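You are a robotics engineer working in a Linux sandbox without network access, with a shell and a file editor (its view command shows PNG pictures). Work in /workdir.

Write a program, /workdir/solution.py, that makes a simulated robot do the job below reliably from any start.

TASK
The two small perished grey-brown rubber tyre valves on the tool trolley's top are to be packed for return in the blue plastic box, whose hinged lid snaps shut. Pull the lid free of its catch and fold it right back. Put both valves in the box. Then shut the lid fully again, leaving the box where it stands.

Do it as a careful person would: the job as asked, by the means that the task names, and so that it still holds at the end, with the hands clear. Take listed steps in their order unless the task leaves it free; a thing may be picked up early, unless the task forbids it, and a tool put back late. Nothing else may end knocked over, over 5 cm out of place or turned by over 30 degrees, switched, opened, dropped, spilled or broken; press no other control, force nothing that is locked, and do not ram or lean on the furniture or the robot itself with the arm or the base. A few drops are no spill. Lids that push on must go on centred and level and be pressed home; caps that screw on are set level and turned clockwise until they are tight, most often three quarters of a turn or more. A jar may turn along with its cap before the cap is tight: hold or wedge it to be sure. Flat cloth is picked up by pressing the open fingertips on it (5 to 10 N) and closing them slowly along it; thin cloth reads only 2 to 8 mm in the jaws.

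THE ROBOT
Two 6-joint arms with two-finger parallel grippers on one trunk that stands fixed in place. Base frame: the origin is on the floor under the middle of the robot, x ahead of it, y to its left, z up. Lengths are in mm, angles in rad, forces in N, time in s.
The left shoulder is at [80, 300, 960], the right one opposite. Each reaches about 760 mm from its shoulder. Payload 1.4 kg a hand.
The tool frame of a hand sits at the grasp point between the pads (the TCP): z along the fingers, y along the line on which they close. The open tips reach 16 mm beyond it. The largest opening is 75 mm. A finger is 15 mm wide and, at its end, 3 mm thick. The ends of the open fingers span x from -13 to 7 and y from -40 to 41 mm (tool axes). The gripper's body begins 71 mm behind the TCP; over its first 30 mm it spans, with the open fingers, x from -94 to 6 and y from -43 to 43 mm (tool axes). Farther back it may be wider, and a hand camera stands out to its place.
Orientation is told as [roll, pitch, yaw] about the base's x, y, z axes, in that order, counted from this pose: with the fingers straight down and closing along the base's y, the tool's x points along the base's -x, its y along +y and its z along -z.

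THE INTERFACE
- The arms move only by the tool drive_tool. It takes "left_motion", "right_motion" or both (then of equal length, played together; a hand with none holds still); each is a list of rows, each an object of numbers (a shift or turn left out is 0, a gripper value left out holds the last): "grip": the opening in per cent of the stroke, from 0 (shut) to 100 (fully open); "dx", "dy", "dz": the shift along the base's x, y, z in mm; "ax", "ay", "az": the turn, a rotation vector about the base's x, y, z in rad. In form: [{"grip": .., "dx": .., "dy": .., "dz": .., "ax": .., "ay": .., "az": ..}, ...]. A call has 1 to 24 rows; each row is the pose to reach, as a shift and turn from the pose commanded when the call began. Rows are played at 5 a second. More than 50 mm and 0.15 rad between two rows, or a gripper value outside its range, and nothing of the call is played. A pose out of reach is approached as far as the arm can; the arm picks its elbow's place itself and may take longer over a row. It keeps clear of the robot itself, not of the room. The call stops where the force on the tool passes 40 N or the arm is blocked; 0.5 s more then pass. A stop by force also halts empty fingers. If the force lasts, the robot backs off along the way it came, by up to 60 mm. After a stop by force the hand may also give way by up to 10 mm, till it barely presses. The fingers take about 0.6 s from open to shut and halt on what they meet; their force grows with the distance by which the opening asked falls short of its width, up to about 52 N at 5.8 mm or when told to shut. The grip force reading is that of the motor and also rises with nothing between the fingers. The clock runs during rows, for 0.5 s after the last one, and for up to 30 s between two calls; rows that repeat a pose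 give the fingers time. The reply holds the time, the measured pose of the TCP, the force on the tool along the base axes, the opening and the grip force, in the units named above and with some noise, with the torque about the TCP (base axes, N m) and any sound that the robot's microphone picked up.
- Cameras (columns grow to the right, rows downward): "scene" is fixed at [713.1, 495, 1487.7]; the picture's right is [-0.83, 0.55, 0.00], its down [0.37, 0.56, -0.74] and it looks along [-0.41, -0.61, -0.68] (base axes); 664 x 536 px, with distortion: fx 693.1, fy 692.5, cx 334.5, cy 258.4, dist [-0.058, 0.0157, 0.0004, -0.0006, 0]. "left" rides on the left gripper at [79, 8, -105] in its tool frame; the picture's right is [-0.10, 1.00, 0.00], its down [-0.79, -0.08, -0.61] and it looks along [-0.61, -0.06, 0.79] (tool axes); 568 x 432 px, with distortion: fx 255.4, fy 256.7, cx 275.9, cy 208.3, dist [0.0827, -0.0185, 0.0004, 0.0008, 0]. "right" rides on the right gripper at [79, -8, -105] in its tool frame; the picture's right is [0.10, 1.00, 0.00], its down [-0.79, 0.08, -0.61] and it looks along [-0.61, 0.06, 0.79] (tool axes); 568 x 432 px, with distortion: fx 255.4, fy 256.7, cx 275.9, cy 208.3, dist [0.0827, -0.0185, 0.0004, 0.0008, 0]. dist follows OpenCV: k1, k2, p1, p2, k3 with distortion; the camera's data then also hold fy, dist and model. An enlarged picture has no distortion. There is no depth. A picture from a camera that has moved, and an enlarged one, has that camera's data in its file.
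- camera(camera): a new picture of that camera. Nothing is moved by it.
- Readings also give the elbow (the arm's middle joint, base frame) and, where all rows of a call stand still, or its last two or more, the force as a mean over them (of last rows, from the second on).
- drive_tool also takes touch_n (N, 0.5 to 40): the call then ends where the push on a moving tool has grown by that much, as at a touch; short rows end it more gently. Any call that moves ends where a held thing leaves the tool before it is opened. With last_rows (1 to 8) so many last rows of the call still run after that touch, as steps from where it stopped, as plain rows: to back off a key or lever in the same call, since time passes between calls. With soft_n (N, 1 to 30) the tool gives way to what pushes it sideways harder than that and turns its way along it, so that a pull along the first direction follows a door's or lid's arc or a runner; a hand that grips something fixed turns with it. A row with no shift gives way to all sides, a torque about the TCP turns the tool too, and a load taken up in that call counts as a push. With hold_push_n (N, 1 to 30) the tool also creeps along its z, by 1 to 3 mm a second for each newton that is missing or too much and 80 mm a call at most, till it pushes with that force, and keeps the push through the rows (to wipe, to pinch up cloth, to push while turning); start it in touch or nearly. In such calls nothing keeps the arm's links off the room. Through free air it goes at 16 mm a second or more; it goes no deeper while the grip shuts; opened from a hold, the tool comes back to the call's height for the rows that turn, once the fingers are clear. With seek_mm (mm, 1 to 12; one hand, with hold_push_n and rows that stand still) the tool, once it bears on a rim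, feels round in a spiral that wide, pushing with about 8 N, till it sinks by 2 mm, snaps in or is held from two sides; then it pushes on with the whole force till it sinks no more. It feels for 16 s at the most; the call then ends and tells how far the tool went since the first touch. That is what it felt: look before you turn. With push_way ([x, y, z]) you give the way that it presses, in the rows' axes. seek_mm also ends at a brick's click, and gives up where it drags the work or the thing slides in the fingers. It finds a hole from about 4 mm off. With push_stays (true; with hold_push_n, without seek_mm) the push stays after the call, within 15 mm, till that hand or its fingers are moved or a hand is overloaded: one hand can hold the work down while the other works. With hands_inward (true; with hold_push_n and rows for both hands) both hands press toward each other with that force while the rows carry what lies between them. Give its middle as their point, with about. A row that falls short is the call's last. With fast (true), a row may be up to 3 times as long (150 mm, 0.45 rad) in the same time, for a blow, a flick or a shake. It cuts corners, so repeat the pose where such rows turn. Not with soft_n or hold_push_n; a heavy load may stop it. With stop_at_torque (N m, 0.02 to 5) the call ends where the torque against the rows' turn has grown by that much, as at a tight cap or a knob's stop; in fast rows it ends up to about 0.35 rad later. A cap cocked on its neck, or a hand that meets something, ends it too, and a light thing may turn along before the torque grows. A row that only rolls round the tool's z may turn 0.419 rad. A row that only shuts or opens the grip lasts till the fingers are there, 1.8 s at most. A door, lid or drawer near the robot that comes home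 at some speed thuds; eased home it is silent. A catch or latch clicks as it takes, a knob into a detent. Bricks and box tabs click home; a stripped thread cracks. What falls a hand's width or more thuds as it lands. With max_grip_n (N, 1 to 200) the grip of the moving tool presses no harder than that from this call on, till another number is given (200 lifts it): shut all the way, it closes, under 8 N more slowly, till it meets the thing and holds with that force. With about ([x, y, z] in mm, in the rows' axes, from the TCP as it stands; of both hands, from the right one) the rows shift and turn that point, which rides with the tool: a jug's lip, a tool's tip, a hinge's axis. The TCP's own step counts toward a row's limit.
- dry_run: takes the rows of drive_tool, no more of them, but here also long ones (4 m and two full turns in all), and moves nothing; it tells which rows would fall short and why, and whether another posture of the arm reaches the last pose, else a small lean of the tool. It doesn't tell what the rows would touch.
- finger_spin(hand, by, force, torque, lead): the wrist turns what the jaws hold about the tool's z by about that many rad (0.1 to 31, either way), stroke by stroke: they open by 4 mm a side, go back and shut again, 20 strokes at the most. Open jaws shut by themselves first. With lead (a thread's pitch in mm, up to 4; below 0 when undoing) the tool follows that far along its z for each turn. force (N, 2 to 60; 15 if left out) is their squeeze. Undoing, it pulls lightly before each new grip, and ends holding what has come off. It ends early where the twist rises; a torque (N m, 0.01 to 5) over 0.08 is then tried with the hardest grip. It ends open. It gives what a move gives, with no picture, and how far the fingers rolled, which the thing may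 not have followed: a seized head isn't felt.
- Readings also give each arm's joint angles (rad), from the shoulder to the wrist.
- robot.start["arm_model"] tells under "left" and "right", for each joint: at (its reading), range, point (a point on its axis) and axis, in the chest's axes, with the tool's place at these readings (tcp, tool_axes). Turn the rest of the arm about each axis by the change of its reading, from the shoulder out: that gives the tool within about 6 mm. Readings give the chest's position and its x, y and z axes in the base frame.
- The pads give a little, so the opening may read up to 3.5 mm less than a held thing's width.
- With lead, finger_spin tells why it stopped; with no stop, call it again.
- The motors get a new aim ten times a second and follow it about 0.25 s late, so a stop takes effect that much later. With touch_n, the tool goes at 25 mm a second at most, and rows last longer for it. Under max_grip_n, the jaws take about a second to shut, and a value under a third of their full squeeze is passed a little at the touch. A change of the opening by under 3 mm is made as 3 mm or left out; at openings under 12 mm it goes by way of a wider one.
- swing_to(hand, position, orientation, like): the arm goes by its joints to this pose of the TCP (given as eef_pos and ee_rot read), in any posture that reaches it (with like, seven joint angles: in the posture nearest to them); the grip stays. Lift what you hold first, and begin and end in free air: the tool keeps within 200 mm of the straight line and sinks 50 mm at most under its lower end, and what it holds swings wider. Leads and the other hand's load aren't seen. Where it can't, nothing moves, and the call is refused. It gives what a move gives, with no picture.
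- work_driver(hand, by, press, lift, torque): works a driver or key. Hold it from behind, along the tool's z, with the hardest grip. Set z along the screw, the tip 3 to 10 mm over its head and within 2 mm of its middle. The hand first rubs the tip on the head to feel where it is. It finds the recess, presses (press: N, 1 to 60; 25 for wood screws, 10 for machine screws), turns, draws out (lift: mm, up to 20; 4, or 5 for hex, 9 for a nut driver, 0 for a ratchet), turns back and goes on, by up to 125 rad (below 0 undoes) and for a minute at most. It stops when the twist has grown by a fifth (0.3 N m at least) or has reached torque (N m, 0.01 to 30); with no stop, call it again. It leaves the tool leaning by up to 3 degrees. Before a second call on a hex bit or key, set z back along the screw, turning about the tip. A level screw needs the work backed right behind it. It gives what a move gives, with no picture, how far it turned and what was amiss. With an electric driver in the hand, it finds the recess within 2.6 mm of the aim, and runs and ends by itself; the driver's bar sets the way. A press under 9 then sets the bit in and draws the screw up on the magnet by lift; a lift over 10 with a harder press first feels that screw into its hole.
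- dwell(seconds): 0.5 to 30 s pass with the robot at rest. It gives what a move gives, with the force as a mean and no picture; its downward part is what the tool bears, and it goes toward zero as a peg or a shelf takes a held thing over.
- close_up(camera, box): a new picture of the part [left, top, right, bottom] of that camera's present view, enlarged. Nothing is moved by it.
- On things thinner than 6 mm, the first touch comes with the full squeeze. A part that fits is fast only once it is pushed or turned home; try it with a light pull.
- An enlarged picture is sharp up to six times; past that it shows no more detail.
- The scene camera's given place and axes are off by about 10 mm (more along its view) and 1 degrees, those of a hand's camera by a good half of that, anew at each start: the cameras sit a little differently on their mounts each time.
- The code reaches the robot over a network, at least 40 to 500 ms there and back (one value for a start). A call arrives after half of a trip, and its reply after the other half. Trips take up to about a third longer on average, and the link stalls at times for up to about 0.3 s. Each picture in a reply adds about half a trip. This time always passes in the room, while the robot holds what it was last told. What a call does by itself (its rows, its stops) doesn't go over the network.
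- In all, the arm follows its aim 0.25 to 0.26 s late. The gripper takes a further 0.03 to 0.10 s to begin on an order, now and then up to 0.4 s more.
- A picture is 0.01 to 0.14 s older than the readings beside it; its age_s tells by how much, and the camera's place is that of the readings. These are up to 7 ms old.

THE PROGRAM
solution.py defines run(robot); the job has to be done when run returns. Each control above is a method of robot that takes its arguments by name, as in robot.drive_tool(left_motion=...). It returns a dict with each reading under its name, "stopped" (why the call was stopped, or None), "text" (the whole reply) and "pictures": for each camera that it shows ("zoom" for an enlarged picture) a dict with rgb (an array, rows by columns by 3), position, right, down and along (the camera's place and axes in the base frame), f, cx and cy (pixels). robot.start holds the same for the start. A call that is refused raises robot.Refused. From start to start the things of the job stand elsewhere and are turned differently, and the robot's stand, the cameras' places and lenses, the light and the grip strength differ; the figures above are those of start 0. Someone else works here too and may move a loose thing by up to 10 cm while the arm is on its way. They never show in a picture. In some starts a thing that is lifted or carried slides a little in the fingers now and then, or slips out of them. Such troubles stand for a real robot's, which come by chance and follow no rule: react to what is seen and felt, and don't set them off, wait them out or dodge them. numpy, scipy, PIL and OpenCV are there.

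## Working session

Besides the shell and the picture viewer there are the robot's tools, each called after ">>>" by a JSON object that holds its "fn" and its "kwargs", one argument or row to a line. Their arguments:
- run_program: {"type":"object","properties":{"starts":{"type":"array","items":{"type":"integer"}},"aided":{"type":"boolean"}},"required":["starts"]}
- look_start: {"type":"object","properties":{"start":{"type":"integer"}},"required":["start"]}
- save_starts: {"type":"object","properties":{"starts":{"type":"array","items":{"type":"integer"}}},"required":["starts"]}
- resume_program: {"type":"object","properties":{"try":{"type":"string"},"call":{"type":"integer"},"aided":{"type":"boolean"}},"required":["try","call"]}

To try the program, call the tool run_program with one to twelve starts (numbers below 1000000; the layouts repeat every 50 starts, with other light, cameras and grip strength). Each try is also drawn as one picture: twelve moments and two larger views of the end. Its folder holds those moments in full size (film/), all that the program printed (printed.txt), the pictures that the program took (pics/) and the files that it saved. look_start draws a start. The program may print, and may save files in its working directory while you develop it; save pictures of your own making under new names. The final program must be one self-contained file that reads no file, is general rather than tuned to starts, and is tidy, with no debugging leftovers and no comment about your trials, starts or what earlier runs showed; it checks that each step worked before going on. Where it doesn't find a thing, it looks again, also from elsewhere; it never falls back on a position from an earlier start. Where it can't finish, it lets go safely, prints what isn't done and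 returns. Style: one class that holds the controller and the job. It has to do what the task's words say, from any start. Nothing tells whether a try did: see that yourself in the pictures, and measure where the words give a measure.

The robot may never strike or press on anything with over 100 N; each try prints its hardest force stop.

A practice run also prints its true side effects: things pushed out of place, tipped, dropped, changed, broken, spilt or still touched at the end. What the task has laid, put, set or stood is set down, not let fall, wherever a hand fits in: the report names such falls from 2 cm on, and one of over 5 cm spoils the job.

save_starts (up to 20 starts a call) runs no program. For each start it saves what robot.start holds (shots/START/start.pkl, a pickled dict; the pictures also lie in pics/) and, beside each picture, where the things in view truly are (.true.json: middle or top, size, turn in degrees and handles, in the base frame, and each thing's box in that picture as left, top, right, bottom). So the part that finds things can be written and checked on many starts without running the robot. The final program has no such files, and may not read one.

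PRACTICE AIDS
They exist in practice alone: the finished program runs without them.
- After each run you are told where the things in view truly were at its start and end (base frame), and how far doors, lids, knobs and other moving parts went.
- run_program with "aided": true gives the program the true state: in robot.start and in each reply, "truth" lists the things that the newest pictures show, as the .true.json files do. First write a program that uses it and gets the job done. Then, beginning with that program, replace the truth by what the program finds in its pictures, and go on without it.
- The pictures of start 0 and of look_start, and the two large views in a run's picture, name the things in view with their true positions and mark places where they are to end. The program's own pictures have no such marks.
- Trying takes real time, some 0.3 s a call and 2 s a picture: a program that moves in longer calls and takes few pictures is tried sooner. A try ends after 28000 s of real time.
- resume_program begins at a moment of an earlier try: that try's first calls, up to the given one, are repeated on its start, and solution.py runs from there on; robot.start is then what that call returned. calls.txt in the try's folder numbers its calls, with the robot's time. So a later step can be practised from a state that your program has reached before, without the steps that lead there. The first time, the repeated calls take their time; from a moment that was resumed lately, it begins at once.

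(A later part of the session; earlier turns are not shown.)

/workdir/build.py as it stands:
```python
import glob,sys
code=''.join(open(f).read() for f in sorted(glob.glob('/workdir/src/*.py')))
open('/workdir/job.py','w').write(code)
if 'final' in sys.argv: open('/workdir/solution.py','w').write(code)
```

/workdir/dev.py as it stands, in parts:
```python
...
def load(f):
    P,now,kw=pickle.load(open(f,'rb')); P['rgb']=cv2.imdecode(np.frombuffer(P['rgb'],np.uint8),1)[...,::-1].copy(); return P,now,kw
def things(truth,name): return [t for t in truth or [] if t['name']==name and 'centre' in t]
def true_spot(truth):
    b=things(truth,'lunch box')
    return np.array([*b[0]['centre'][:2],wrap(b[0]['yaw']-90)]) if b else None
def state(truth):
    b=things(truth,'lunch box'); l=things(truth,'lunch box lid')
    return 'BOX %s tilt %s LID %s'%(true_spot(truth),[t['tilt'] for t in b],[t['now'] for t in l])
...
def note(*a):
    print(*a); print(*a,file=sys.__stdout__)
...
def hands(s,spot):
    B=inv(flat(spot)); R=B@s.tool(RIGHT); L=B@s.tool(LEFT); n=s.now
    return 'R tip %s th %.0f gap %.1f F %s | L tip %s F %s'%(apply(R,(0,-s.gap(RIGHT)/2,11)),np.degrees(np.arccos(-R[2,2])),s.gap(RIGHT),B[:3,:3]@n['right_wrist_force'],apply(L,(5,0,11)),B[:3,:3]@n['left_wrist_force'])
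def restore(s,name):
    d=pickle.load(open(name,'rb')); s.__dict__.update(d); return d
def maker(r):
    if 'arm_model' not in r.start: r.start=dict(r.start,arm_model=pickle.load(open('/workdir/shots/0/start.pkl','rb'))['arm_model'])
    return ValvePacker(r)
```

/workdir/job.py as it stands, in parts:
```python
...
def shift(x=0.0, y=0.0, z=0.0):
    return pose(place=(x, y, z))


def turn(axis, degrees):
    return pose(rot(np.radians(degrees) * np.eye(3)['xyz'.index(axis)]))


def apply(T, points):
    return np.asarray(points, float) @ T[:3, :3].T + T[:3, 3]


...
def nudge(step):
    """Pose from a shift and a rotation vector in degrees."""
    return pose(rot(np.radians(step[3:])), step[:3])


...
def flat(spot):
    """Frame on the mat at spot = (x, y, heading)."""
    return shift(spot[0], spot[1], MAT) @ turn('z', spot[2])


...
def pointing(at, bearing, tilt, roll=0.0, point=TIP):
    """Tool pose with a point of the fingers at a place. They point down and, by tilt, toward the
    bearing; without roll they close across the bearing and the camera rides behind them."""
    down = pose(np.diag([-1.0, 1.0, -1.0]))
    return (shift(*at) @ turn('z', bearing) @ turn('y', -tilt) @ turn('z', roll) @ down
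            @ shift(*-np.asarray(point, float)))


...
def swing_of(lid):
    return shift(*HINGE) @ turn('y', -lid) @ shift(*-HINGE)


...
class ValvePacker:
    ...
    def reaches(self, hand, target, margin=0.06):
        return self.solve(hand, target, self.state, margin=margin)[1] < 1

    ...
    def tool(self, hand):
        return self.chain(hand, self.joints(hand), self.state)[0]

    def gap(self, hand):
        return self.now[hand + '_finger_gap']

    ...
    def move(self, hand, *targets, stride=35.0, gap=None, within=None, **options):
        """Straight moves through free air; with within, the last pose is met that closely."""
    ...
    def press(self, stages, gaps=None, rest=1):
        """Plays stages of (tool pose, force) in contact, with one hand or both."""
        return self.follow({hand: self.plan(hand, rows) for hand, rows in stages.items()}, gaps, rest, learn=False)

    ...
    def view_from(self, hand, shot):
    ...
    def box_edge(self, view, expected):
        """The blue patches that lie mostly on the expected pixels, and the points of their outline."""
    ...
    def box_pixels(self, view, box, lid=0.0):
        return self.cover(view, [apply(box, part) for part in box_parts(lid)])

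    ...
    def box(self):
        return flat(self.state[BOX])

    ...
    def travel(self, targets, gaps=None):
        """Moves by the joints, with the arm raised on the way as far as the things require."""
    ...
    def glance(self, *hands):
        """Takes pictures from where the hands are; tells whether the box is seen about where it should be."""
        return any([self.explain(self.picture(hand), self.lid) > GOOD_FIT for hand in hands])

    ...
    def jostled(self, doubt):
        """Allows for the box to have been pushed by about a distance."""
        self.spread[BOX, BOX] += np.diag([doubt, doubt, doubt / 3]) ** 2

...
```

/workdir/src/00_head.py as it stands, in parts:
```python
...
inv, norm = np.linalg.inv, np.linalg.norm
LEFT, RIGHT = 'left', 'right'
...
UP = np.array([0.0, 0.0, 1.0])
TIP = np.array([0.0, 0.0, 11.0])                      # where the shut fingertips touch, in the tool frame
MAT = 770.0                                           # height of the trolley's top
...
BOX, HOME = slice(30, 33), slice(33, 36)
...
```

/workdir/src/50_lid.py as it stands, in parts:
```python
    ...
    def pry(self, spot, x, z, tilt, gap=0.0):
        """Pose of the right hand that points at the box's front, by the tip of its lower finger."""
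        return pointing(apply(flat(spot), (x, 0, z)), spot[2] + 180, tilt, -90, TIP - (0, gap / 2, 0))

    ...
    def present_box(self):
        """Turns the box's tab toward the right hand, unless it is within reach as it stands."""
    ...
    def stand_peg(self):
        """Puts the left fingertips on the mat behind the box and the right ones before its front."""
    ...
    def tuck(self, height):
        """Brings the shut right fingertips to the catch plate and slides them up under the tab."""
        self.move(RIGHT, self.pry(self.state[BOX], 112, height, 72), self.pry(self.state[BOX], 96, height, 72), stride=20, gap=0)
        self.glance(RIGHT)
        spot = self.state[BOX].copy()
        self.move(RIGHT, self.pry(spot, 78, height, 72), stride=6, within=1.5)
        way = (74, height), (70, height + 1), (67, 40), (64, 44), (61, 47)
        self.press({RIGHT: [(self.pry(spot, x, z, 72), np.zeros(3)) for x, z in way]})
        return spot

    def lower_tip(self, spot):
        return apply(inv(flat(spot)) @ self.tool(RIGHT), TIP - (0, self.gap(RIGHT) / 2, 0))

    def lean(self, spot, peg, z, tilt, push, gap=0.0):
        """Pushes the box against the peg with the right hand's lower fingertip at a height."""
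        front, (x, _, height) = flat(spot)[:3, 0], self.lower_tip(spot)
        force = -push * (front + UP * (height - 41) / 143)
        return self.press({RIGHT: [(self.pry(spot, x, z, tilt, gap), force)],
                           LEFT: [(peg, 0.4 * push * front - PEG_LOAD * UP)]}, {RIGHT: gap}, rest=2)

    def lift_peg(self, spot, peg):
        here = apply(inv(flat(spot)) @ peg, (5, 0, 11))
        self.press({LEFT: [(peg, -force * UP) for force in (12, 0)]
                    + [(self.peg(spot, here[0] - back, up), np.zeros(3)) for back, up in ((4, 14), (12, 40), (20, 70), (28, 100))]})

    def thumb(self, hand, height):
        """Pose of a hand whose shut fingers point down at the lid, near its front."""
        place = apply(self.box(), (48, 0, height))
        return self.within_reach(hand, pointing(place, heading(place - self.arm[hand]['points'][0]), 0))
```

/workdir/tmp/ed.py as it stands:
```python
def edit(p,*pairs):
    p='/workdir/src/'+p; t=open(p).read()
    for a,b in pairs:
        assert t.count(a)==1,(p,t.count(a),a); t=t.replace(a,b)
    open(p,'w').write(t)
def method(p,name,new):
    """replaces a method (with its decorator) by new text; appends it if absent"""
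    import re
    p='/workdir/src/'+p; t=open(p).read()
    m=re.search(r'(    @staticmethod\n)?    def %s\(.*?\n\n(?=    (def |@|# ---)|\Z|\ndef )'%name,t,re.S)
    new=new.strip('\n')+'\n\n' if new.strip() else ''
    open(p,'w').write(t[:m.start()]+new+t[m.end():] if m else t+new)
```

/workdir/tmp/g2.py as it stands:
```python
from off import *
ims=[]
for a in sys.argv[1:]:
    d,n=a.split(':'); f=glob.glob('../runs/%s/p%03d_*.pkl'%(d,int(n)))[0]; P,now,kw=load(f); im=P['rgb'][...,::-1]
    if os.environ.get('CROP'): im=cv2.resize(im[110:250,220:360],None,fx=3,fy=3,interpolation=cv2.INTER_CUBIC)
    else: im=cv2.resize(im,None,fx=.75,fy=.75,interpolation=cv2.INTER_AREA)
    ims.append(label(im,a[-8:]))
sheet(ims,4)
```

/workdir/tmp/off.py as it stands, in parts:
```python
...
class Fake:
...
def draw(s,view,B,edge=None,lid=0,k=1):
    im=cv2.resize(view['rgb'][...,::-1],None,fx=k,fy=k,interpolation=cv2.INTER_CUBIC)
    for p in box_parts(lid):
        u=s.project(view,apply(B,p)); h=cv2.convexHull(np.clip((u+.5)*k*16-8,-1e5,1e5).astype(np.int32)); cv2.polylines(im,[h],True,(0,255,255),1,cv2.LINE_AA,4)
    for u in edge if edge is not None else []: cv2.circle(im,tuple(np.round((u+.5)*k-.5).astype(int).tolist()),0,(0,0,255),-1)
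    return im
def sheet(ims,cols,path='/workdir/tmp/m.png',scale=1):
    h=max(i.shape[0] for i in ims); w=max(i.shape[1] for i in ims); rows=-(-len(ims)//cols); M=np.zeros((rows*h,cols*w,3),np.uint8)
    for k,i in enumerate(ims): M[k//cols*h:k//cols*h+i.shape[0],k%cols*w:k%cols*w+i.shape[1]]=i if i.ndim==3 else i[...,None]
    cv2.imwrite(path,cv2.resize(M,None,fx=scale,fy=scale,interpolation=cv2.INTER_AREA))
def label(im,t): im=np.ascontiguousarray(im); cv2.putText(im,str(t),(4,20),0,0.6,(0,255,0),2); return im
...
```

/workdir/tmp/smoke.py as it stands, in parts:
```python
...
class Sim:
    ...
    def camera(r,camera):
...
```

View /workdir/tmp/m.png

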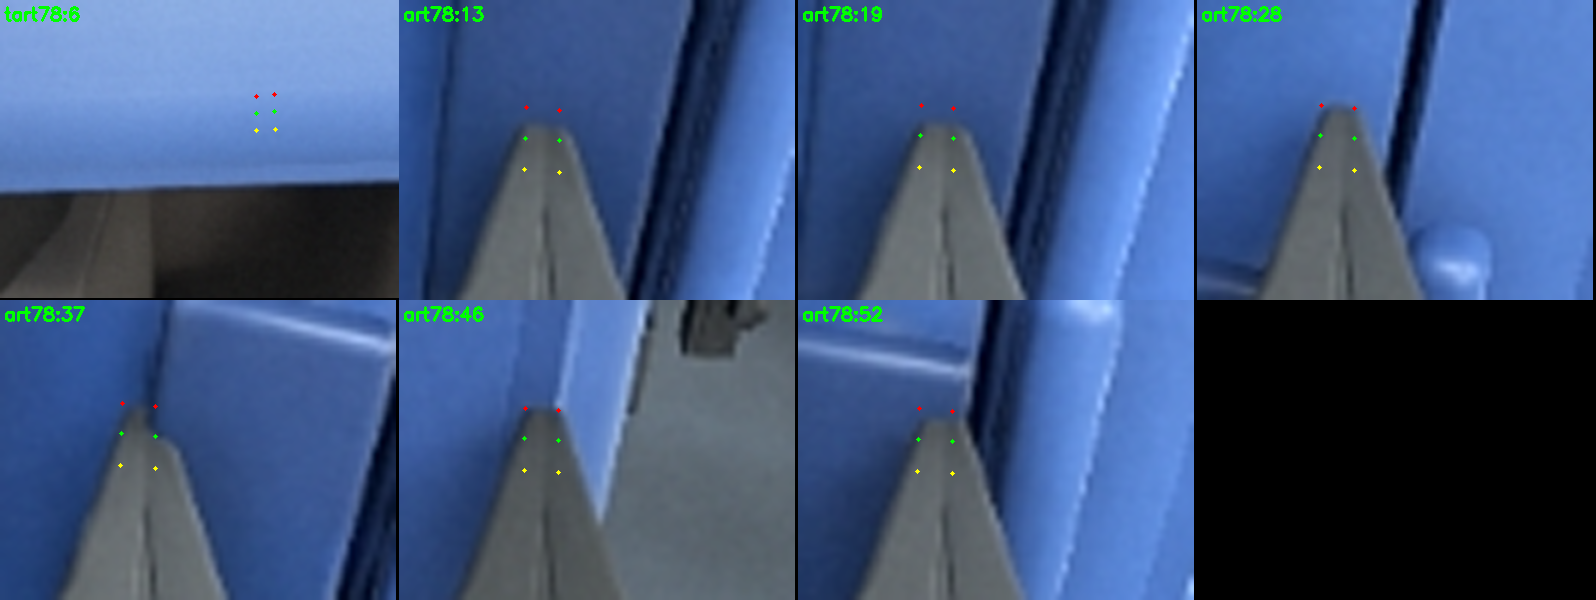

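```bash
cd /workdir; python - <<'E'
import pickle
def drives(d):
    f=open('runs/%s/drives.pkl'%d,'rb')
    while 1:
        try: yield pickle.load(f)
        except EOFError: return
import os,glob
for d in('043_start57','043_start78','044_start78','045_start78','046_start78','047_start78'):
    if not os.path.exists('runs/%s/drives.pkl'%d): continue
    print(d)
    for n,kw,r in drives(d):
        m=kw.get('right_motion')
        if m and 1<m[-1].get('grip',0)<40 and 'left_motion' in kw: print('  ',n,'cmd %.1f gap %.1f gf %s'%(m[-1]['grip']*.75,r['right_finger_gap'],r['right_gripper_force']),end=';')
    print()
print(r['text'])
E
python - <<'E'
import json
t=json.load(open(__import__('glob').glob('/workdir/shots/0/**/*scene*.true.json',recursive=True)[0]))
for x in (t if isinstance(t,list) else t.get('things',t)):
    if 'lunch' in str(x): print(x)
E
```

```text
044_start78
   22 cmd 14.0 gap 13.8 gf 0.0;   24 cmd 14.0 gap 13.8 gf 0.1;   25 cmd 14.0 gap 13.8 gf 0.1;   26 cmd 14.0 gap 14.1 gf 0.1;   51 cmd 14.0 gap 13.8 gf 0.1;   53 cmd 14.0 gap 13.8 gf 0.2;   54 cmd 14.0 gap 13.8 gf 0.1;   55 cmd 14.0 gap 13.8 gf 0.0;   82 cmd 14.0 gap 13.8 gf 0.1;   84 cmd 14.0 gap 13.8 gf 0.1;   85 cmd 14.0 gap 13.8 gf 0.1;   86 cmd 14.0 gap 14.1 gf 0.1;   111 cmd 14.0 gap 13.8 gf 0.0;   113 cmd 14.0 gap 13.8 gf 0.0;   114 cmd 14.0 gap 13.8 gf 0.0;   115 cmd 14.0 gap 13.8 gf 0.1;
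045_start78
   21 cmd 14.0 gap 13.2 gf 0.0;   23 cmd 14.0 gap 13.8 gf 0.0;   24 cmd 14.0 gap 13.8 gf 0.2;   25 cmd 14.0 gap 13.8 gf 0.0;   26 cmd 14.0 gap 14.1 gf 0.1;   62 cmd 14.0 gap 14.1 gf 0.1;   64 cmd 14.0 gap 14.1 gf 0.0;   65 cmd 14.0 gap 13.8 gf 0.1;   66 cmd 14.0 gap 13.8 gf 0.1;   67 cmd 14.0 gap 14.1 gf 0.0;
046_start78
   21 cmd 14.0 gap 13.5 gf 0.1;   23 cmd 14.0 gap 13.8 gf 0.1;   24 cmd 14.0 gap 14.1 gf 0.0;   25 cmd 14.0 gap 14.1 gf 0.2;   26 cmd 14.0 gap 14.1 gf 0.3;   27 cmd 14.0 gap 13.8 gf 0.1;   50 cmd 14.0 gap 12.6 gf 0.0;   52 cmd 14.0 gap 13.2 gf 0.0;   53 cmd 14.0 gap 14.1 gf 0.1;   54 cmd 14.0 gap 14.1 gf 0.0;   55 cmd 14.0 gap 14.1 gf 0.1;   56 cmd 14.0 gap 13.8 gf 0.1;
047_start78
   22 cmd 14.0 gap 12.6 gf 0.2;   24 cmd 18.0 gap 17.1 gf 0.1;   26 cmd 22.0 gap 21.6 gf 0.0;   28 cmd 26.0 gap 25.5 gf 0.1;   30 cmd 26.0 gap 25.8 gf 0.1;   31 cmd 26.0 gap 25.8 gf 0.0;   32 cmd 26.0 gap 25.8 gf 0.7;   33 cmd 26.0 gap 25.8 gf 0.9;   34 cmd 26.0 gap 25.8 gf 0.1;
clock: 165.7
left_eef_pos: [530.0, 238.5, 884.6]
left_ee_rot: [-0.26, 0.256, 1.288]
left_wrist_force: [5.0, -0.5, -0.7]
left_torque: [0.06, -0.02, 0.04]
left_finger_gap: 44.4
left_gripper_force: 0.2
left_joint angles: [-0.066, 0.724, 0.0, 1.311, 0.939, 1.246, 1.283]
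left_elbow: [254.0, 312.7, 1158.0]
right_eef_pos: [479.2, -6.1, 843.6]
right_ee_rot: [1.078, 0.012, -0.178]
right_wrist_force: [1.7, 1.5, -2.0]
right_torque: [0.02, 0.01, 0.04]
right_finger_gap: 25.8
right_gripper_force: 0.0
right_joint angles: [0.312, 0.836, 0.0, 1.662, -0.072, 0.677, 0.853]
right_elbow: [265.1, -232.9, 1137.1]
left joints allow a turn about the tool's z of: [3.491, -0.698]
chest position: [-0.1, 0.0, 960.1]
chest axes: [[1.0, 0.0, 0.0], [0.0, 1.0, 0.0], [0.0, 0.0, 1.0]]
{'name': 'lunch box lid', 'centre': [470.0, 136.0, 837.0], 'handles': [[473.0, 67.0, 820.0]], 'moves': 'turns', 'axis': [-1.0, -0.04, 0.0], 'pivot': [467.0, 210.0, 814.0], 'now': -0.0, 'shut_open': [0.0, 105.0], 'box': [230, 357, 410, 536]}
{'name': 'lunch box', 'centre': [470.0, 139.0, 791.0], 'size': [210.0, 138.0, 43.0], 'yaw': 2.0, 'tilt': 0, 'foot_top_z': [770.0, 813.0], 'box': [232, 459, 392, 541]}
```

```bash
cd /workdir/tmp; cat > r1.py <<'E'
from off import *
def pitched(spot,p): return flat(spot)@shift(-60)@turn('y',-p)@shift(60)
def relfit(s,view,spot,p):
    B=pitched(spot,p); before=inv(s.eye(view))@B
    mask,edge=s.box_edge(view,s.box_pixels(view,B,0))
    x,cov,miss=s.fit(view,edge,lambda x:before@nudge(x),np.diag(np.array([8,8,8,3,6,3.])**2),0)
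    return B@nudge(x),edge,miss,np.sqrt(np.diag(cov))
if __name__=='__main__':
  ims=[]
  for a in sys.argv[1:]:
    d,n=a.split(':'); f=glob.glob('../runs/%s/p%03d_*.pkl'%(d,int(n)))[0]; P,now,kw=load(f)
    s=ValvePacker(Fake(0)); restore(s,os.environ.get('S','../runs/048_start78/s2.pkl')); s.now.update(now); v=s.view_from('right',P)
    spot=true_spot(now['truth']); p=things(now['truth'],'lunch box')[0]['tilt']
    B,edge,miss,sd=relfit(s,v,spot,p); R=inv(B)@s.tool(RIGHT); g=s.gap(RIGHT)/2
    print(a,'truth pitch',p,'fit pitch %.1f'%np.degrees(np.arcsin(B[2,0])),'th %.1f'%np.degrees(np.arccos(-s.tool(RIGHT)[2,2])),'rel %.1f'%np.degrees(np.arctan2(R[2,2],-R[0,2])),'lower',apply(R,(2,-g-1.5,16)),'upper',apply(R,(2,g+1.5,16)),'close %.2f'%(abs(miss)<.7).mean(),sd)
    ims.append(label(draw(s,v,B,edge),a[-8:]))
  sheet(ims[:3],3)
E
python r1.py 047_start78:{21,23,25,27,29} 046_start78:{20,22,49,51} 048_start78:{13,19,28,37,46,52}
```

```text
047_start78:21 truth pitch 17 fit pitch 15.8 th 91.1 rel 16.9 lower [67.6 -1.4 40. ] upper [68.4 -1.3 42.9] close 1.00 [4.5 7.6 4.  0.2 3.9 1.1]
047_start78:23 truth pitch 23 fit pitch 17.6 th 90.8 rel 18.4 lower [70.  -0.5 30.2] upper [74.9  0.1 45. ] close 0.98 [2.7 6.7 1.5 0.3 1.3 1.1]
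047_start78:25 truth pitch 24 fit pitch 17.6 th 90.9 rel 18.6 lower [70.9 -0.7 28.5] upper [77.3  0.3 47.5] close 1.00 [3.7 7.  2.2 0.3 1.7 1.2]
047_start78:27 truth pitch 23 fit pitch 20.9 th 90.8 rel 21.7 lower [68.2 -3.6 28.2] upper [77.4 -2.5 51. ] close 0.08 [3.8 5.  4.3 0.5 3.9 2. ]
047_start78:29 truth pitch 21 fit pitch 19.1 th 90.2 rel 19.3 lower [66.2 -1.2 28.4] upper [75.7  0.6 55.2] close 0.97 [4.3 4.4 3.9 0.2 3.7 2.7]
046_start78:20 truth pitch 17 fit pitch 14.9 th 91.6 rel 16.5 lower [67.6  0.5 39.3] upper [68.4  0.6 42.2] close 1.00 [4.5 8.  4.1 0.2 3.9 2.2]
046_start78:22 truth pitch 22 fit pitch 16.7 th 91.1 rel 17.8 lower [70.6 -1.  28.4] upper [75.7 -0.6 44.1] close 1.00 [2.5 8.  1.5 0.3 1.2 2.8]
046_start78:49 truth pitch 19 fit pitch 17.0 th 91.2 rel 18.2 lower [67.9 -2.7 37.9] upper [68.8 -2.7 40.8] close 0.98 [1.5 7.7 0.8 0.2 0.7 1.1]
046_start78:51 truth pitch 22 fit pitch 16.7 th 91.3 rel 18.0 lower [70.5 -3.2 29.9] upper [75.3 -2.8 44.7] close 1.00 [2.7 7.7 1.6 0.3 1.3 1.3]
048_start78:13 truth pitch 5 fit pitch 5.5 th 77.9 rel -6.6 lower [67.9 -2.5 29.4] upper [67.5 -2.6 32.4] close 1.00 [3.  2.9 3.9 0.2 4.6 0.5]
048_start78:19 truth pitch 5 fit pitch 5.3 th 78.0 rel -6.7 lower [68.5  1.  32.3] upper [68.1  0.9 35.2] close 1.00 [2.8 6.3 4.  0.2 4.7 0.5]
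048_start78:28 truth pitch 4 fit pitch 3.9 th 78.1 rel -8.0 lower [ 68.5 -41.3  35.1] upper [ 68.1 -41.4  38. ] close 0.89 [0.7 0.2 0.4 0.3 0.4 0.3]
048_start78:37 truth pitch 0 fit pitch 0.8 th 77.6 rel -11.6 lower [67.8 -6.7 18.9] upper [67.1 -6.7 21.9] close 1.00 [2.8 1.9 3.7 0.2 4.4 0.6]
048_start78:46 truth pitch 5 fit pitch 4.9 th 78.5 rel -6.6 lower [ 62.8 -52.8  63.1] upper [ 62.4 -52.9  66.1] close 0.84 [5.  0.8 1.7 0.4 1.3 0.6]
048_start78:52 truth pitch 7 fit pitch 6.3 th 78.3 rel -5.4 lower [ 68.7 -14.8  38. ] upper [ 68.4 -14.8  41. ] close 0.97 [1.9 1.1 3.3 0.3 3.7 1. ]
```

View /workdir/tmp/m.png

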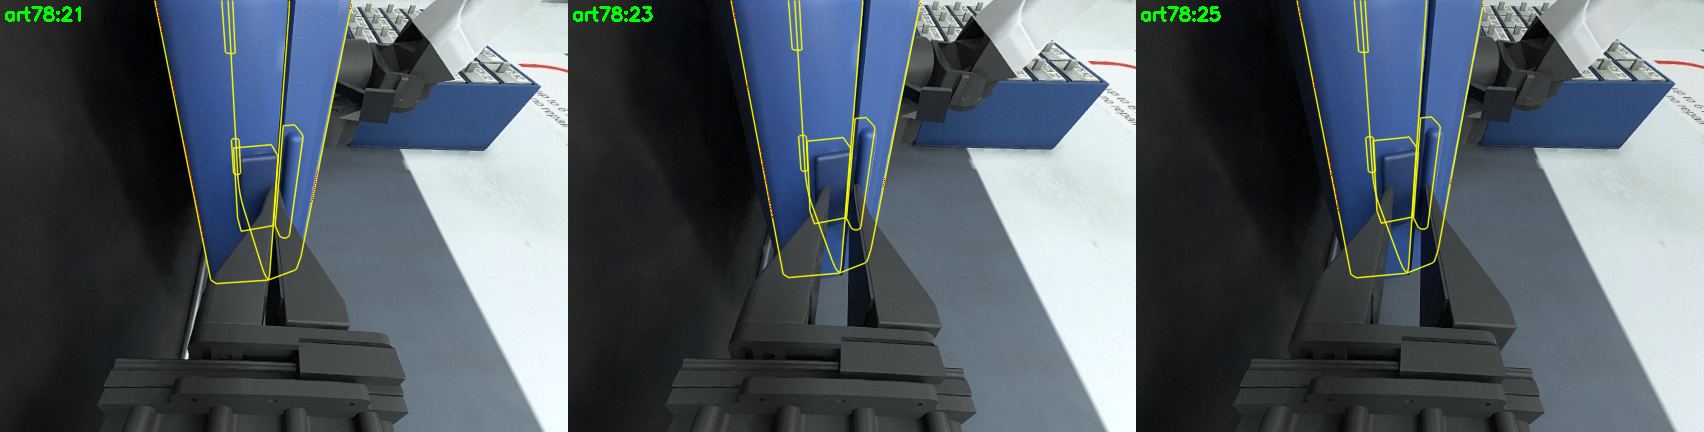

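```bash
cd /workdir/tmp; python - <<'E'
from ed import *
edit('00_head.py',("TIP = np.array([0.0, 0.0, 11.0])                      # where the shut fingertips touch, in the tool frame","TIP = np.array([0.0, 0.0, 16.0])                      # the ends of the shut fingers, in the tool frame"))
edit('50_lid.py',("way = (74, height), (70, height + 1), (67, 40), (64, 44), (61, 47)","way = (69, height), (65, height + 1), (62, 39), (59, 43), (56, 46)"),
 ("self.pry(self.state[BOX], 112, height, 72), self.pry(self.state[BOX], 96, height, 72)","self.pry(self.state[BOX], 107, height, 72), self.pry(self.state[BOX], 91, height, 72)"),
 ("self.pry(spot, 78, height, 72), stride=6","self.pry(spot, 73, height, 72), stride=6"))
E
cd ..; python build.py; sed -i 's|apply(R,(0,-s.gap(RIGHT)/2,11))|apply(R,(0,-s.gap(RIGHT)/2,16))|' dev.py
cat > solution.py <<'E'
import sys; sys.path.insert(0,'/workdir')
from dev import *
lid=lambda r:things(r.truth,'lunch box lid')[0]['now']
def cycle(s,r,z,th,H,G=14):
    peg=s.stand_peg(); spot=s.tuck(35); print('tucked',hands(s,spot))
    def L(*a,**k): s.lean(spot,peg,*a,**k); print(r.n,np.round(a).tolist(),hands(s,spot),state(r.truth))
    L(44,74,3); L(50,77,6); L(64,83,7); zz=z+6
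    for h in list(range(8,H-2,6))+[H,H]: L(zz,th,h); last=zz; zz+=.5*(z-s.lower_tip(spot)[2])
    zz=last; r.camera(camera='right')
    for G in (14,20):
        L(zz-G+3,th,H,G); r.camera(camera='right'); a=lid(r); note('z',z,'th',th,'H',H,'G',G,'gap',s.gap(RIGHT),'lid',a,'pic',r.n)
        if a>1.5: break
    L(z-20,th-4,H/2,G); L(50,80,6,G); L(40,74,5,G); L(36,72,0,G)
    s.move(RIGHT,s.pry(spot,85,36,72,G),s.pry(spot,120,65,60),stride=15); s.lift_peg(spot,peg); s.jostled(12); s.glance(RIGHT)
    if lid(r)>1:
        s.travel({LEFT:s.thumb(LEFT,110)},{LEFT:0}); s.move(LEFT,s.thumb(LEFT,80),stride=15)
        for F in range(4,37,3):
            s.press({LEFT:[(s.thumb(LEFT,72),-F*UP)]}); print('press',F,s.now['left_wrist_force'],apply(inv(s.box())@s.tool(LEFT),TIP),lid(r))
            if lid(r)<.5: note('shut at',F,s.now['left_wrist_force']); break
        s.move(LEFT,s.thumb(LEFT,130))
    return a>1
@logged
def run(r):
    s=maker(r); d=restore(s,'/workdir/runs/043_start78/s1.pkl'); s.tilts={}
    for a in((72,89,26),(72,89,36)):
        s.present_box(); cycle(s,r,*a)
E
```

```text
(no output)
```

>>> {"fn": "resume_program", "kwargs": {
  "try": "043_start78",
  "call": 58,
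  "aided": true
}}

```text
start 78: the program ran to its end; ended at 220 s after 73 calls; force stops 0; side effects: none; picture: runs/049_start78/film.png
truly, at the start (base frame, mm): lunch box lid middle [525.0, 114.0, 837.0], turned to -0.0 degrees (shut 0.0, open 105.0); perished snap-in valve middle [473.0, -150.0, 779.0], turned -133.0 degrees; perished snap-in valve middle [473.0, -199.0, 779.0], turned -172.0 degrees; leak finder bottle middle [470.0, -295.0, 865.0], turned -110.0 degrees; lunch box middle [525.0, 117.0, 791.0], turned 5.0 degrees; paste brush middle [593.0, -123.0, 778.0], turned -98.0 degrees; sockets drawer middle [438.0, -5.0, 676.0], slid to 0.0 (shut 0.0, open 349.0); spanners drawer middle [438.0, -5.0, 601.0], slid to 0.0 (shut 0.0, open 349.0); long tyre lever middle [690.0, -5.0, 777.0], turned -88.0 degrees
truly, at the end (base frame, mm): lunch box lid middle [517.0, 150.0, 837.0], turned to -0.0 degrees (shut 0.0, open 105.0); perished snap-in valve middle [473.0, -150.0, 779.0], turned -133.0 degrees; perished snap-in valve middle [473.0, -199.0, 779.0], turned -172.0 degrees; lunch box middle [517.0, 153.0, 792.0], turned -11.0 degrees; sockets drawer middle [438.0, -5.0, 676.0], slid to 0.0 (shut 0.0, open 349.0); paste brush middle [593.0, -123.0, 778.0], turned -98.0 degrees; long tyre lever middle [690.0, -5.0, 777.0], turned -88.0 degrees; leak finder bottle middle [470.0, -295.0, 865.0], turned -110.0 degrees; fitting trolley middle [523.0, -5.0, 395.0], turned -90.0 degrees
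truly, parts that move: lunch box lid turns from 0 (shut) to 105 (open) degrees: -0 at the start, -0 to 4.9 on the way, -0 at the end; sockets drawer slides from 0 (shut) to 349 (open) mm: 0 at the start, 0 to 0 on the way, 0 at the end; spanners drawer slides from 0 (shut) to 349 (open) mm: 0 at the start, 0 to 0 on the way, 0 at the end; found parts drawer slides from 0 (shut) to 120 (open) mm: 0 at the start, 0 to 0 on the way, 0 at the end
z 72 th 89 H 26 G 14 gap 12.9 lid 0.0 pic 22
z 72 th 89 H 26 G 20 gap 19.2 lid 0.0 pic 24
z 72 th 89 H 36 G 14 gap 14.1 lid 0.0 pic 57
z 72 th 89 H 36 G 20 gap 20.1 lid 2.6 pic 59
shut at 13 [3.8, -2.8, 16.0]
```

```bash
cd /workdir; grep -v '^z' runs/049_start78/log.txt | sed 's/R tip//; s/BOX.*tilt/tilt/' | sed -n '8,12p;17,45p' | cut -c1-170; cd tmp; CROP=1 python g2.py 049_start78:{20,22,24} 049_start78:{24,55,57,59}
```

```text
18 [87.0, 89.0, 26.0]  [43.   0.4 68.2] th 87 gap 0.0 F [19.   2.8 -1.6] | L tip [-72.8 -16.6   0.2] F [-13.2   3.3  22.5] tilt [12] LID [-0.0]
19 [89.0, 89.0, 26.0]  [42.8  0.4 68.3] th 87 gap 0.0 F [20.5  3.3  0.3] | L tip [-73.2 -14.9   1.3] F [-10.4  -1.7  23.2] tilt [12] LID [-0.0]
21 [78.0, 89.0, 26.0, 14.0]  [42.   0.5 61. ] th 87 gap 12.9 F [21.7  0.5  1.7] | L tip [-73.5 -16.9  -0.3] F [-11.6  -2.2  23.8] tilt [14] LID [0.0]
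23 [72.0, 89.0, 26.0, 20.0]  [41.1  0.7 57.7] th 87 gap 19.2 F [23.8 -1.4  2.8] | L tip [-74.6 -16.2   1. ] F [-12.9  -1.2  22.8] tilt [15] LID [0.0]
25 [52.0, 85.0, 13.0, 20.0]  [43.7  2.8 50. ] th 85 gap 20.1 F [13.4  1.3 -0.3] | L tip [-77.5 -15.5   0.9] F [-6.5 -0.6 23.6] tilt [12] LID [0.0]
45 [44, 74, 3]  [59.3 -0.2 43.9] th 74 gap 0.0 F [1.2 0.6 1.8] | L tip [-74.8  -5.8   0. ] F [-1.5 -3.1 24.2] tilt [2] LID [-0.0]
46 [50, 77, 6]  [56.4 -0.4 50.9] th 77 gap 0.0 F [ 3.7 -0.4  2.4] | L tip [-74.6  -8.    1.1] F [-3.1  0.8 22.2] tilt [5] LID [-0.0]
47 [64, 83, 7]  [52.3 -1.2 60.4] th 83 gap 0.0 F [3.3 1.2 2.7] | L tip [-74.5  -8.1   0.1] F [-2.4  0.1 23.8] tilt [10] LID [-0.0]
48 [78, 89, 8]  [50.7 -1.  66.6] th 88 gap 0.0 F [ 8.5 -2.7  0.8] | L tip [-74.5  -7.8   0.4] F [-2.  -2.8 24.8] tilt [12] LID [-0.0]
49 [81.0, 89.0, 14.0]  [49.2 -1.1 67.4] th 87 gap 0.0 F [10.5  1.5 -1.6] | L tip [-73.   -9.6  -0.5] F [-8.1  2.8 23.7] tilt [12] LID [-0.0]
50 [83.0, 89.0, 20.0]  [48.3 -2.1 67.8] th 87 gap 0.0 F [15.4  2.9 -1.1] | L tip [-72.1  -7.6   1.3] F [-7.8 -0.9 21.1] tilt [12] LID [-0.0]
51 [85.0, 89.0, 26.0]  [46.1 -2.  68.2] th 87 gap 0.0 F [21.7  0.1  0.1] | L tip [-71.   -9.2  -0. ] F [-9.9 -2.4 23.8] tilt [13] LID [-0.0]
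52 [87.0, 89.0, 32.0]  [44.6 -2.4 68.1] th 87 gap 0.0 F [26.6  3.7  0.7] | L tip [-70.   -8.8   1.1] F [-13.9   0.7  20.7] tilt [13] LID [-0.0]
53 [89.0, 89.0, 36.0]  [41.4 -3.  71.1] th 87 gap 0.0 F [31.6 -1.3  4.6] | L tip [-70.6  -9.    1.2] F [-16.2  -0.4  20.6] tilt [14] LID [-0.0]
54 [89.0, 89.0, 36.0]  [37.7 -2.7 74.3] th 87 gap 0.0 F [29.4  2.2  3.5] | L tip [-73.7  -8.1   2.2] F [-16.2  -3.2  20.6] tilt [15] LID [-0.0]
56 [78.0, 89.0, 36.0, 14.0]  [37.5 -2.9 53.5] th 85 gap 14.1 F [31.8 -0.   8.8] | L tip [-75.8  -9.6   1.3] F [-17.6  -0.5  20.6] tilt [11] LID [0.0]
58 [72.0, 89.0, 36.0, 20.0]  [33.9 -1.4 57.4] th 86 gap 20.1 F [33.5 -1.8  2.3] | L tip [-78.7  -9.5   1.1] F [-18.1   1.1  20.1] tilt [12] LID [2.6]
60 [52.0, 85.0, 18.0, 20.0]  [35.2  0.9 50.8] th 85 gap 20.4 F [20.5 -4.   4.5] | L tip [-85.4  -7.5   1.1] F [-10.1  -1.2  21.7] tilt [11] LID [2.6]
61 [50, 80, 6, 20]  [36.9  1.2 47. ] th 80 gap 20.1 F [ 4.4  4.4 -3.6] | L tip [-88.1  -8.    0.1] F [-5.2 -2.8 26. ] tilt [8] LID [2.8]
62 [40, 74, 5, 20]  [37.9  2.5 40.2] th 75 gap 20.1 F [ 6.   0.4 -2.2] | L tip [-89.3  -7.6  -0.6] F [-4.2 -1.9 25.1] tilt [6] LID [3.2]
63 [36, 72, 0, 20]  [42.2  1.4 29.3] th 71 gap 20.1 F [ 2.3  0.6 -2.9] | L tip [-90.2  -7.9   0.5] F [-3.7  1.7 23.3] tilt [0] LID [4.9]
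press 4 [5.1, -2.4, 10.0] [49.1  1.8 78. ] 1.9
press 7 [-5.5, 2.3, 8.8] [47.3  1.1 77.2] 2.0
press 10 [-2.1, 1.1, 11.6] [48.4  1.2 76.6] 1.8
   !! call 72 ['heard: click']
press 13 [3.8, -2.8, 16.0] [49.2  0.9 71.6] -0.0
shut at 13 [3.8, -2.8, 16.0]
```

View /workdir/tmp/m.png

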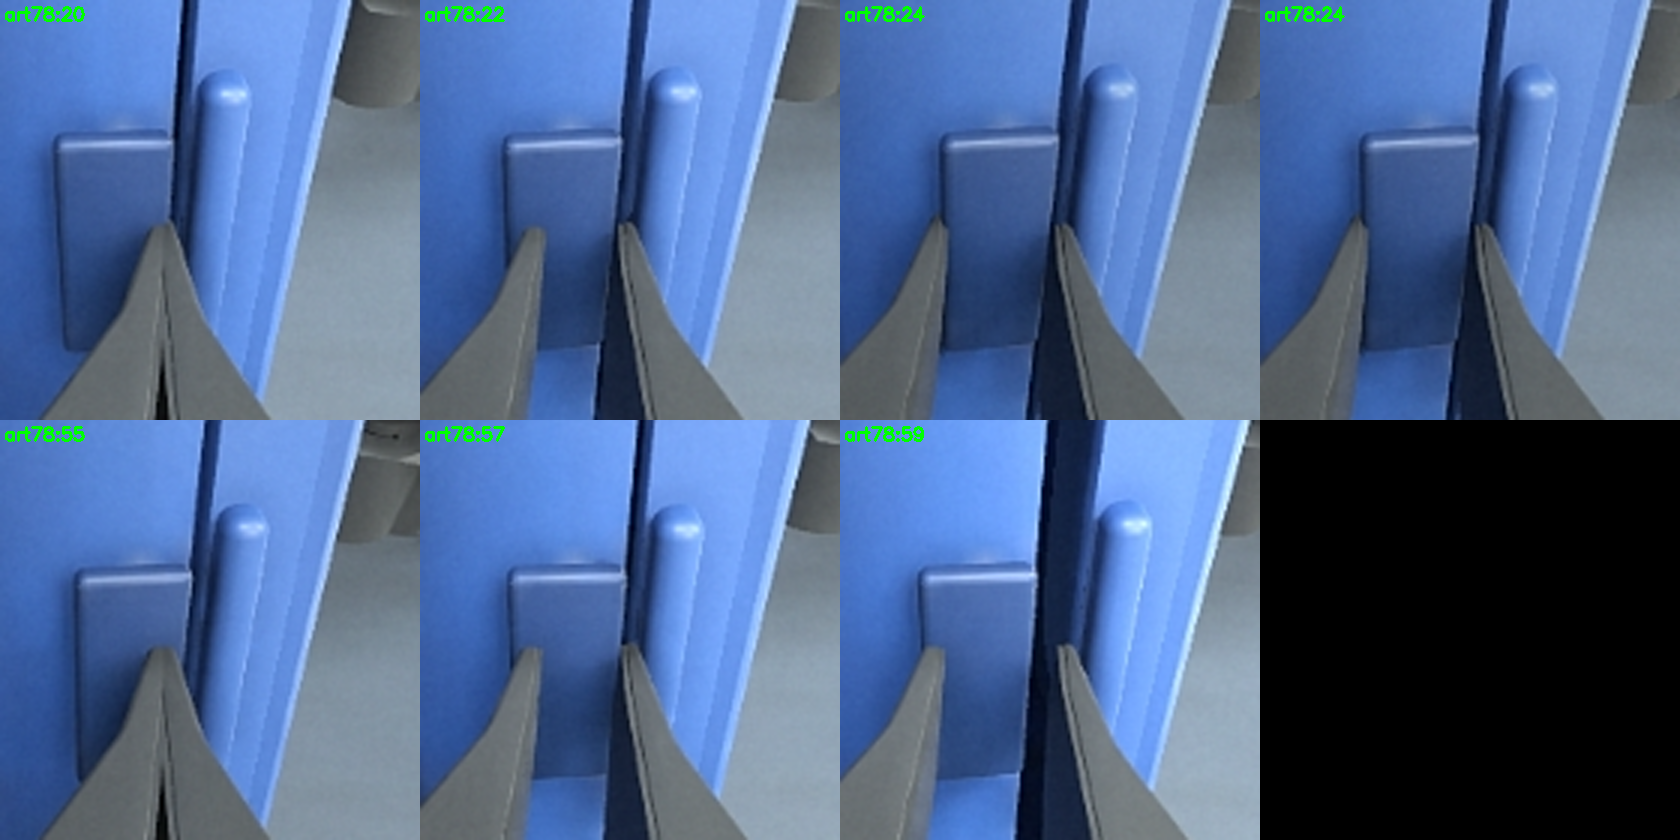

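```bash
cd /workdir/tmp; cat > r2.py <<'E'
from off import *
s=ValvePacker(Fake(0))
def P(spot,a,pt,b,th): return pointing(apply(flat(spot)@swing_of(a),pt),spot[2]+180-b,th,-90)
opts={'cur':lambda sp:P(sp,82,(44,-40,69),20,84),'y0b0':lambda sp:P(sp,82,(44,0,69),0,84),'y0b20':lambda sp:P(sp,82,(44,0,69),20,84),
 'hook':lambda sp:P(sp,84,(60,0,46),0,84),'hookb20':lambda sp:P(sp,84,(60,0,46),20,84),'hookb20t65':lambda sp:P(sp,84,(60,0,46),20,65),
 'pry':lambda sp:s.pry(sp,35,73,90),'tuck':lambda sp:s.pry(sp,100,30,68)}
for f in(-98,-110,-124):
  print('facing',f)
  for k,o in opts.items():
    row=[]
    for x in(420,470,520,570,620):
        ys=[y for y in range(-20,301,20) if s.reaches(RIGHT,o(np.array([x,y,f])),.06)]
        row.append('%4d..%3d'%(min(ys),max(ys)) if ys else '    -    ')
    print('  %-11s'%k,*row)
E
python r2.py
```

```text
facing -98
  cur          -20..300  -20..280  -20..240  -20..200  -20..140
  y0b0         -20..260  -20..200  -20..140  -20.. 60     -    
  y0b20        -20..300  -20..260  -20..220  -20..160  -20.. 80
  hook         -20..280  -20..220  -20..160  -20.. 80     -    
  hookb20      -20..300  -20..280  -20..240  -20..180  -20..100
  hookb20t65   -20..280  -20..240  -20..200  -20..120  -20.. 40
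  pry          100..300   40..300   60..260   80..180     -    
  tuck         -20..300  -20..300  -20..300  -20..240     -    
facing -110
  cur          -20..300  -20..280  -20..240  -20..200  -20..140
  y0b0         -20..280  -20..240  -20..180  -20..100  -20..  0
  y0b20        -20..300  -20..260  -20..220  -20..180  -20..100
  hook         -20..300  -20..260  -20..200  -20..140  -20.. 20
  hookb20      -20..300  -20..280  -20..240  -20..200  -20..140
  hookb20t65   -20..280  -20..260  -20..200  -20..160  -20.. 80
  pry          180..300  100..300  -20..300  -20..240  -20..160
  tuck         -20..300  -20..300  -20..300  -20..300  -20..240
facing -124
  cur          -20..280  -20..260  -20..220  -20..180  -20..140
  y0b0         -20..300  -20..260  -20..200  -20..140  -20.. 60
  y0b20        -20..300  -20..260  -20..220  -20..180  -20..120
  hook         -20..300  -20..280  -20..240  -20..180  -20..100
  hookb20      -20..300  -20..280  -20..260  -20..200  -20..160
  hookb20t65   -20..280  -20..240  -20..220  -20..160  -20..100
  pry          220..300  160..300   80..300  -20..300  -20..240
  tuck         -20..300  -20..300  -20..300  -20..300  -20..300
```

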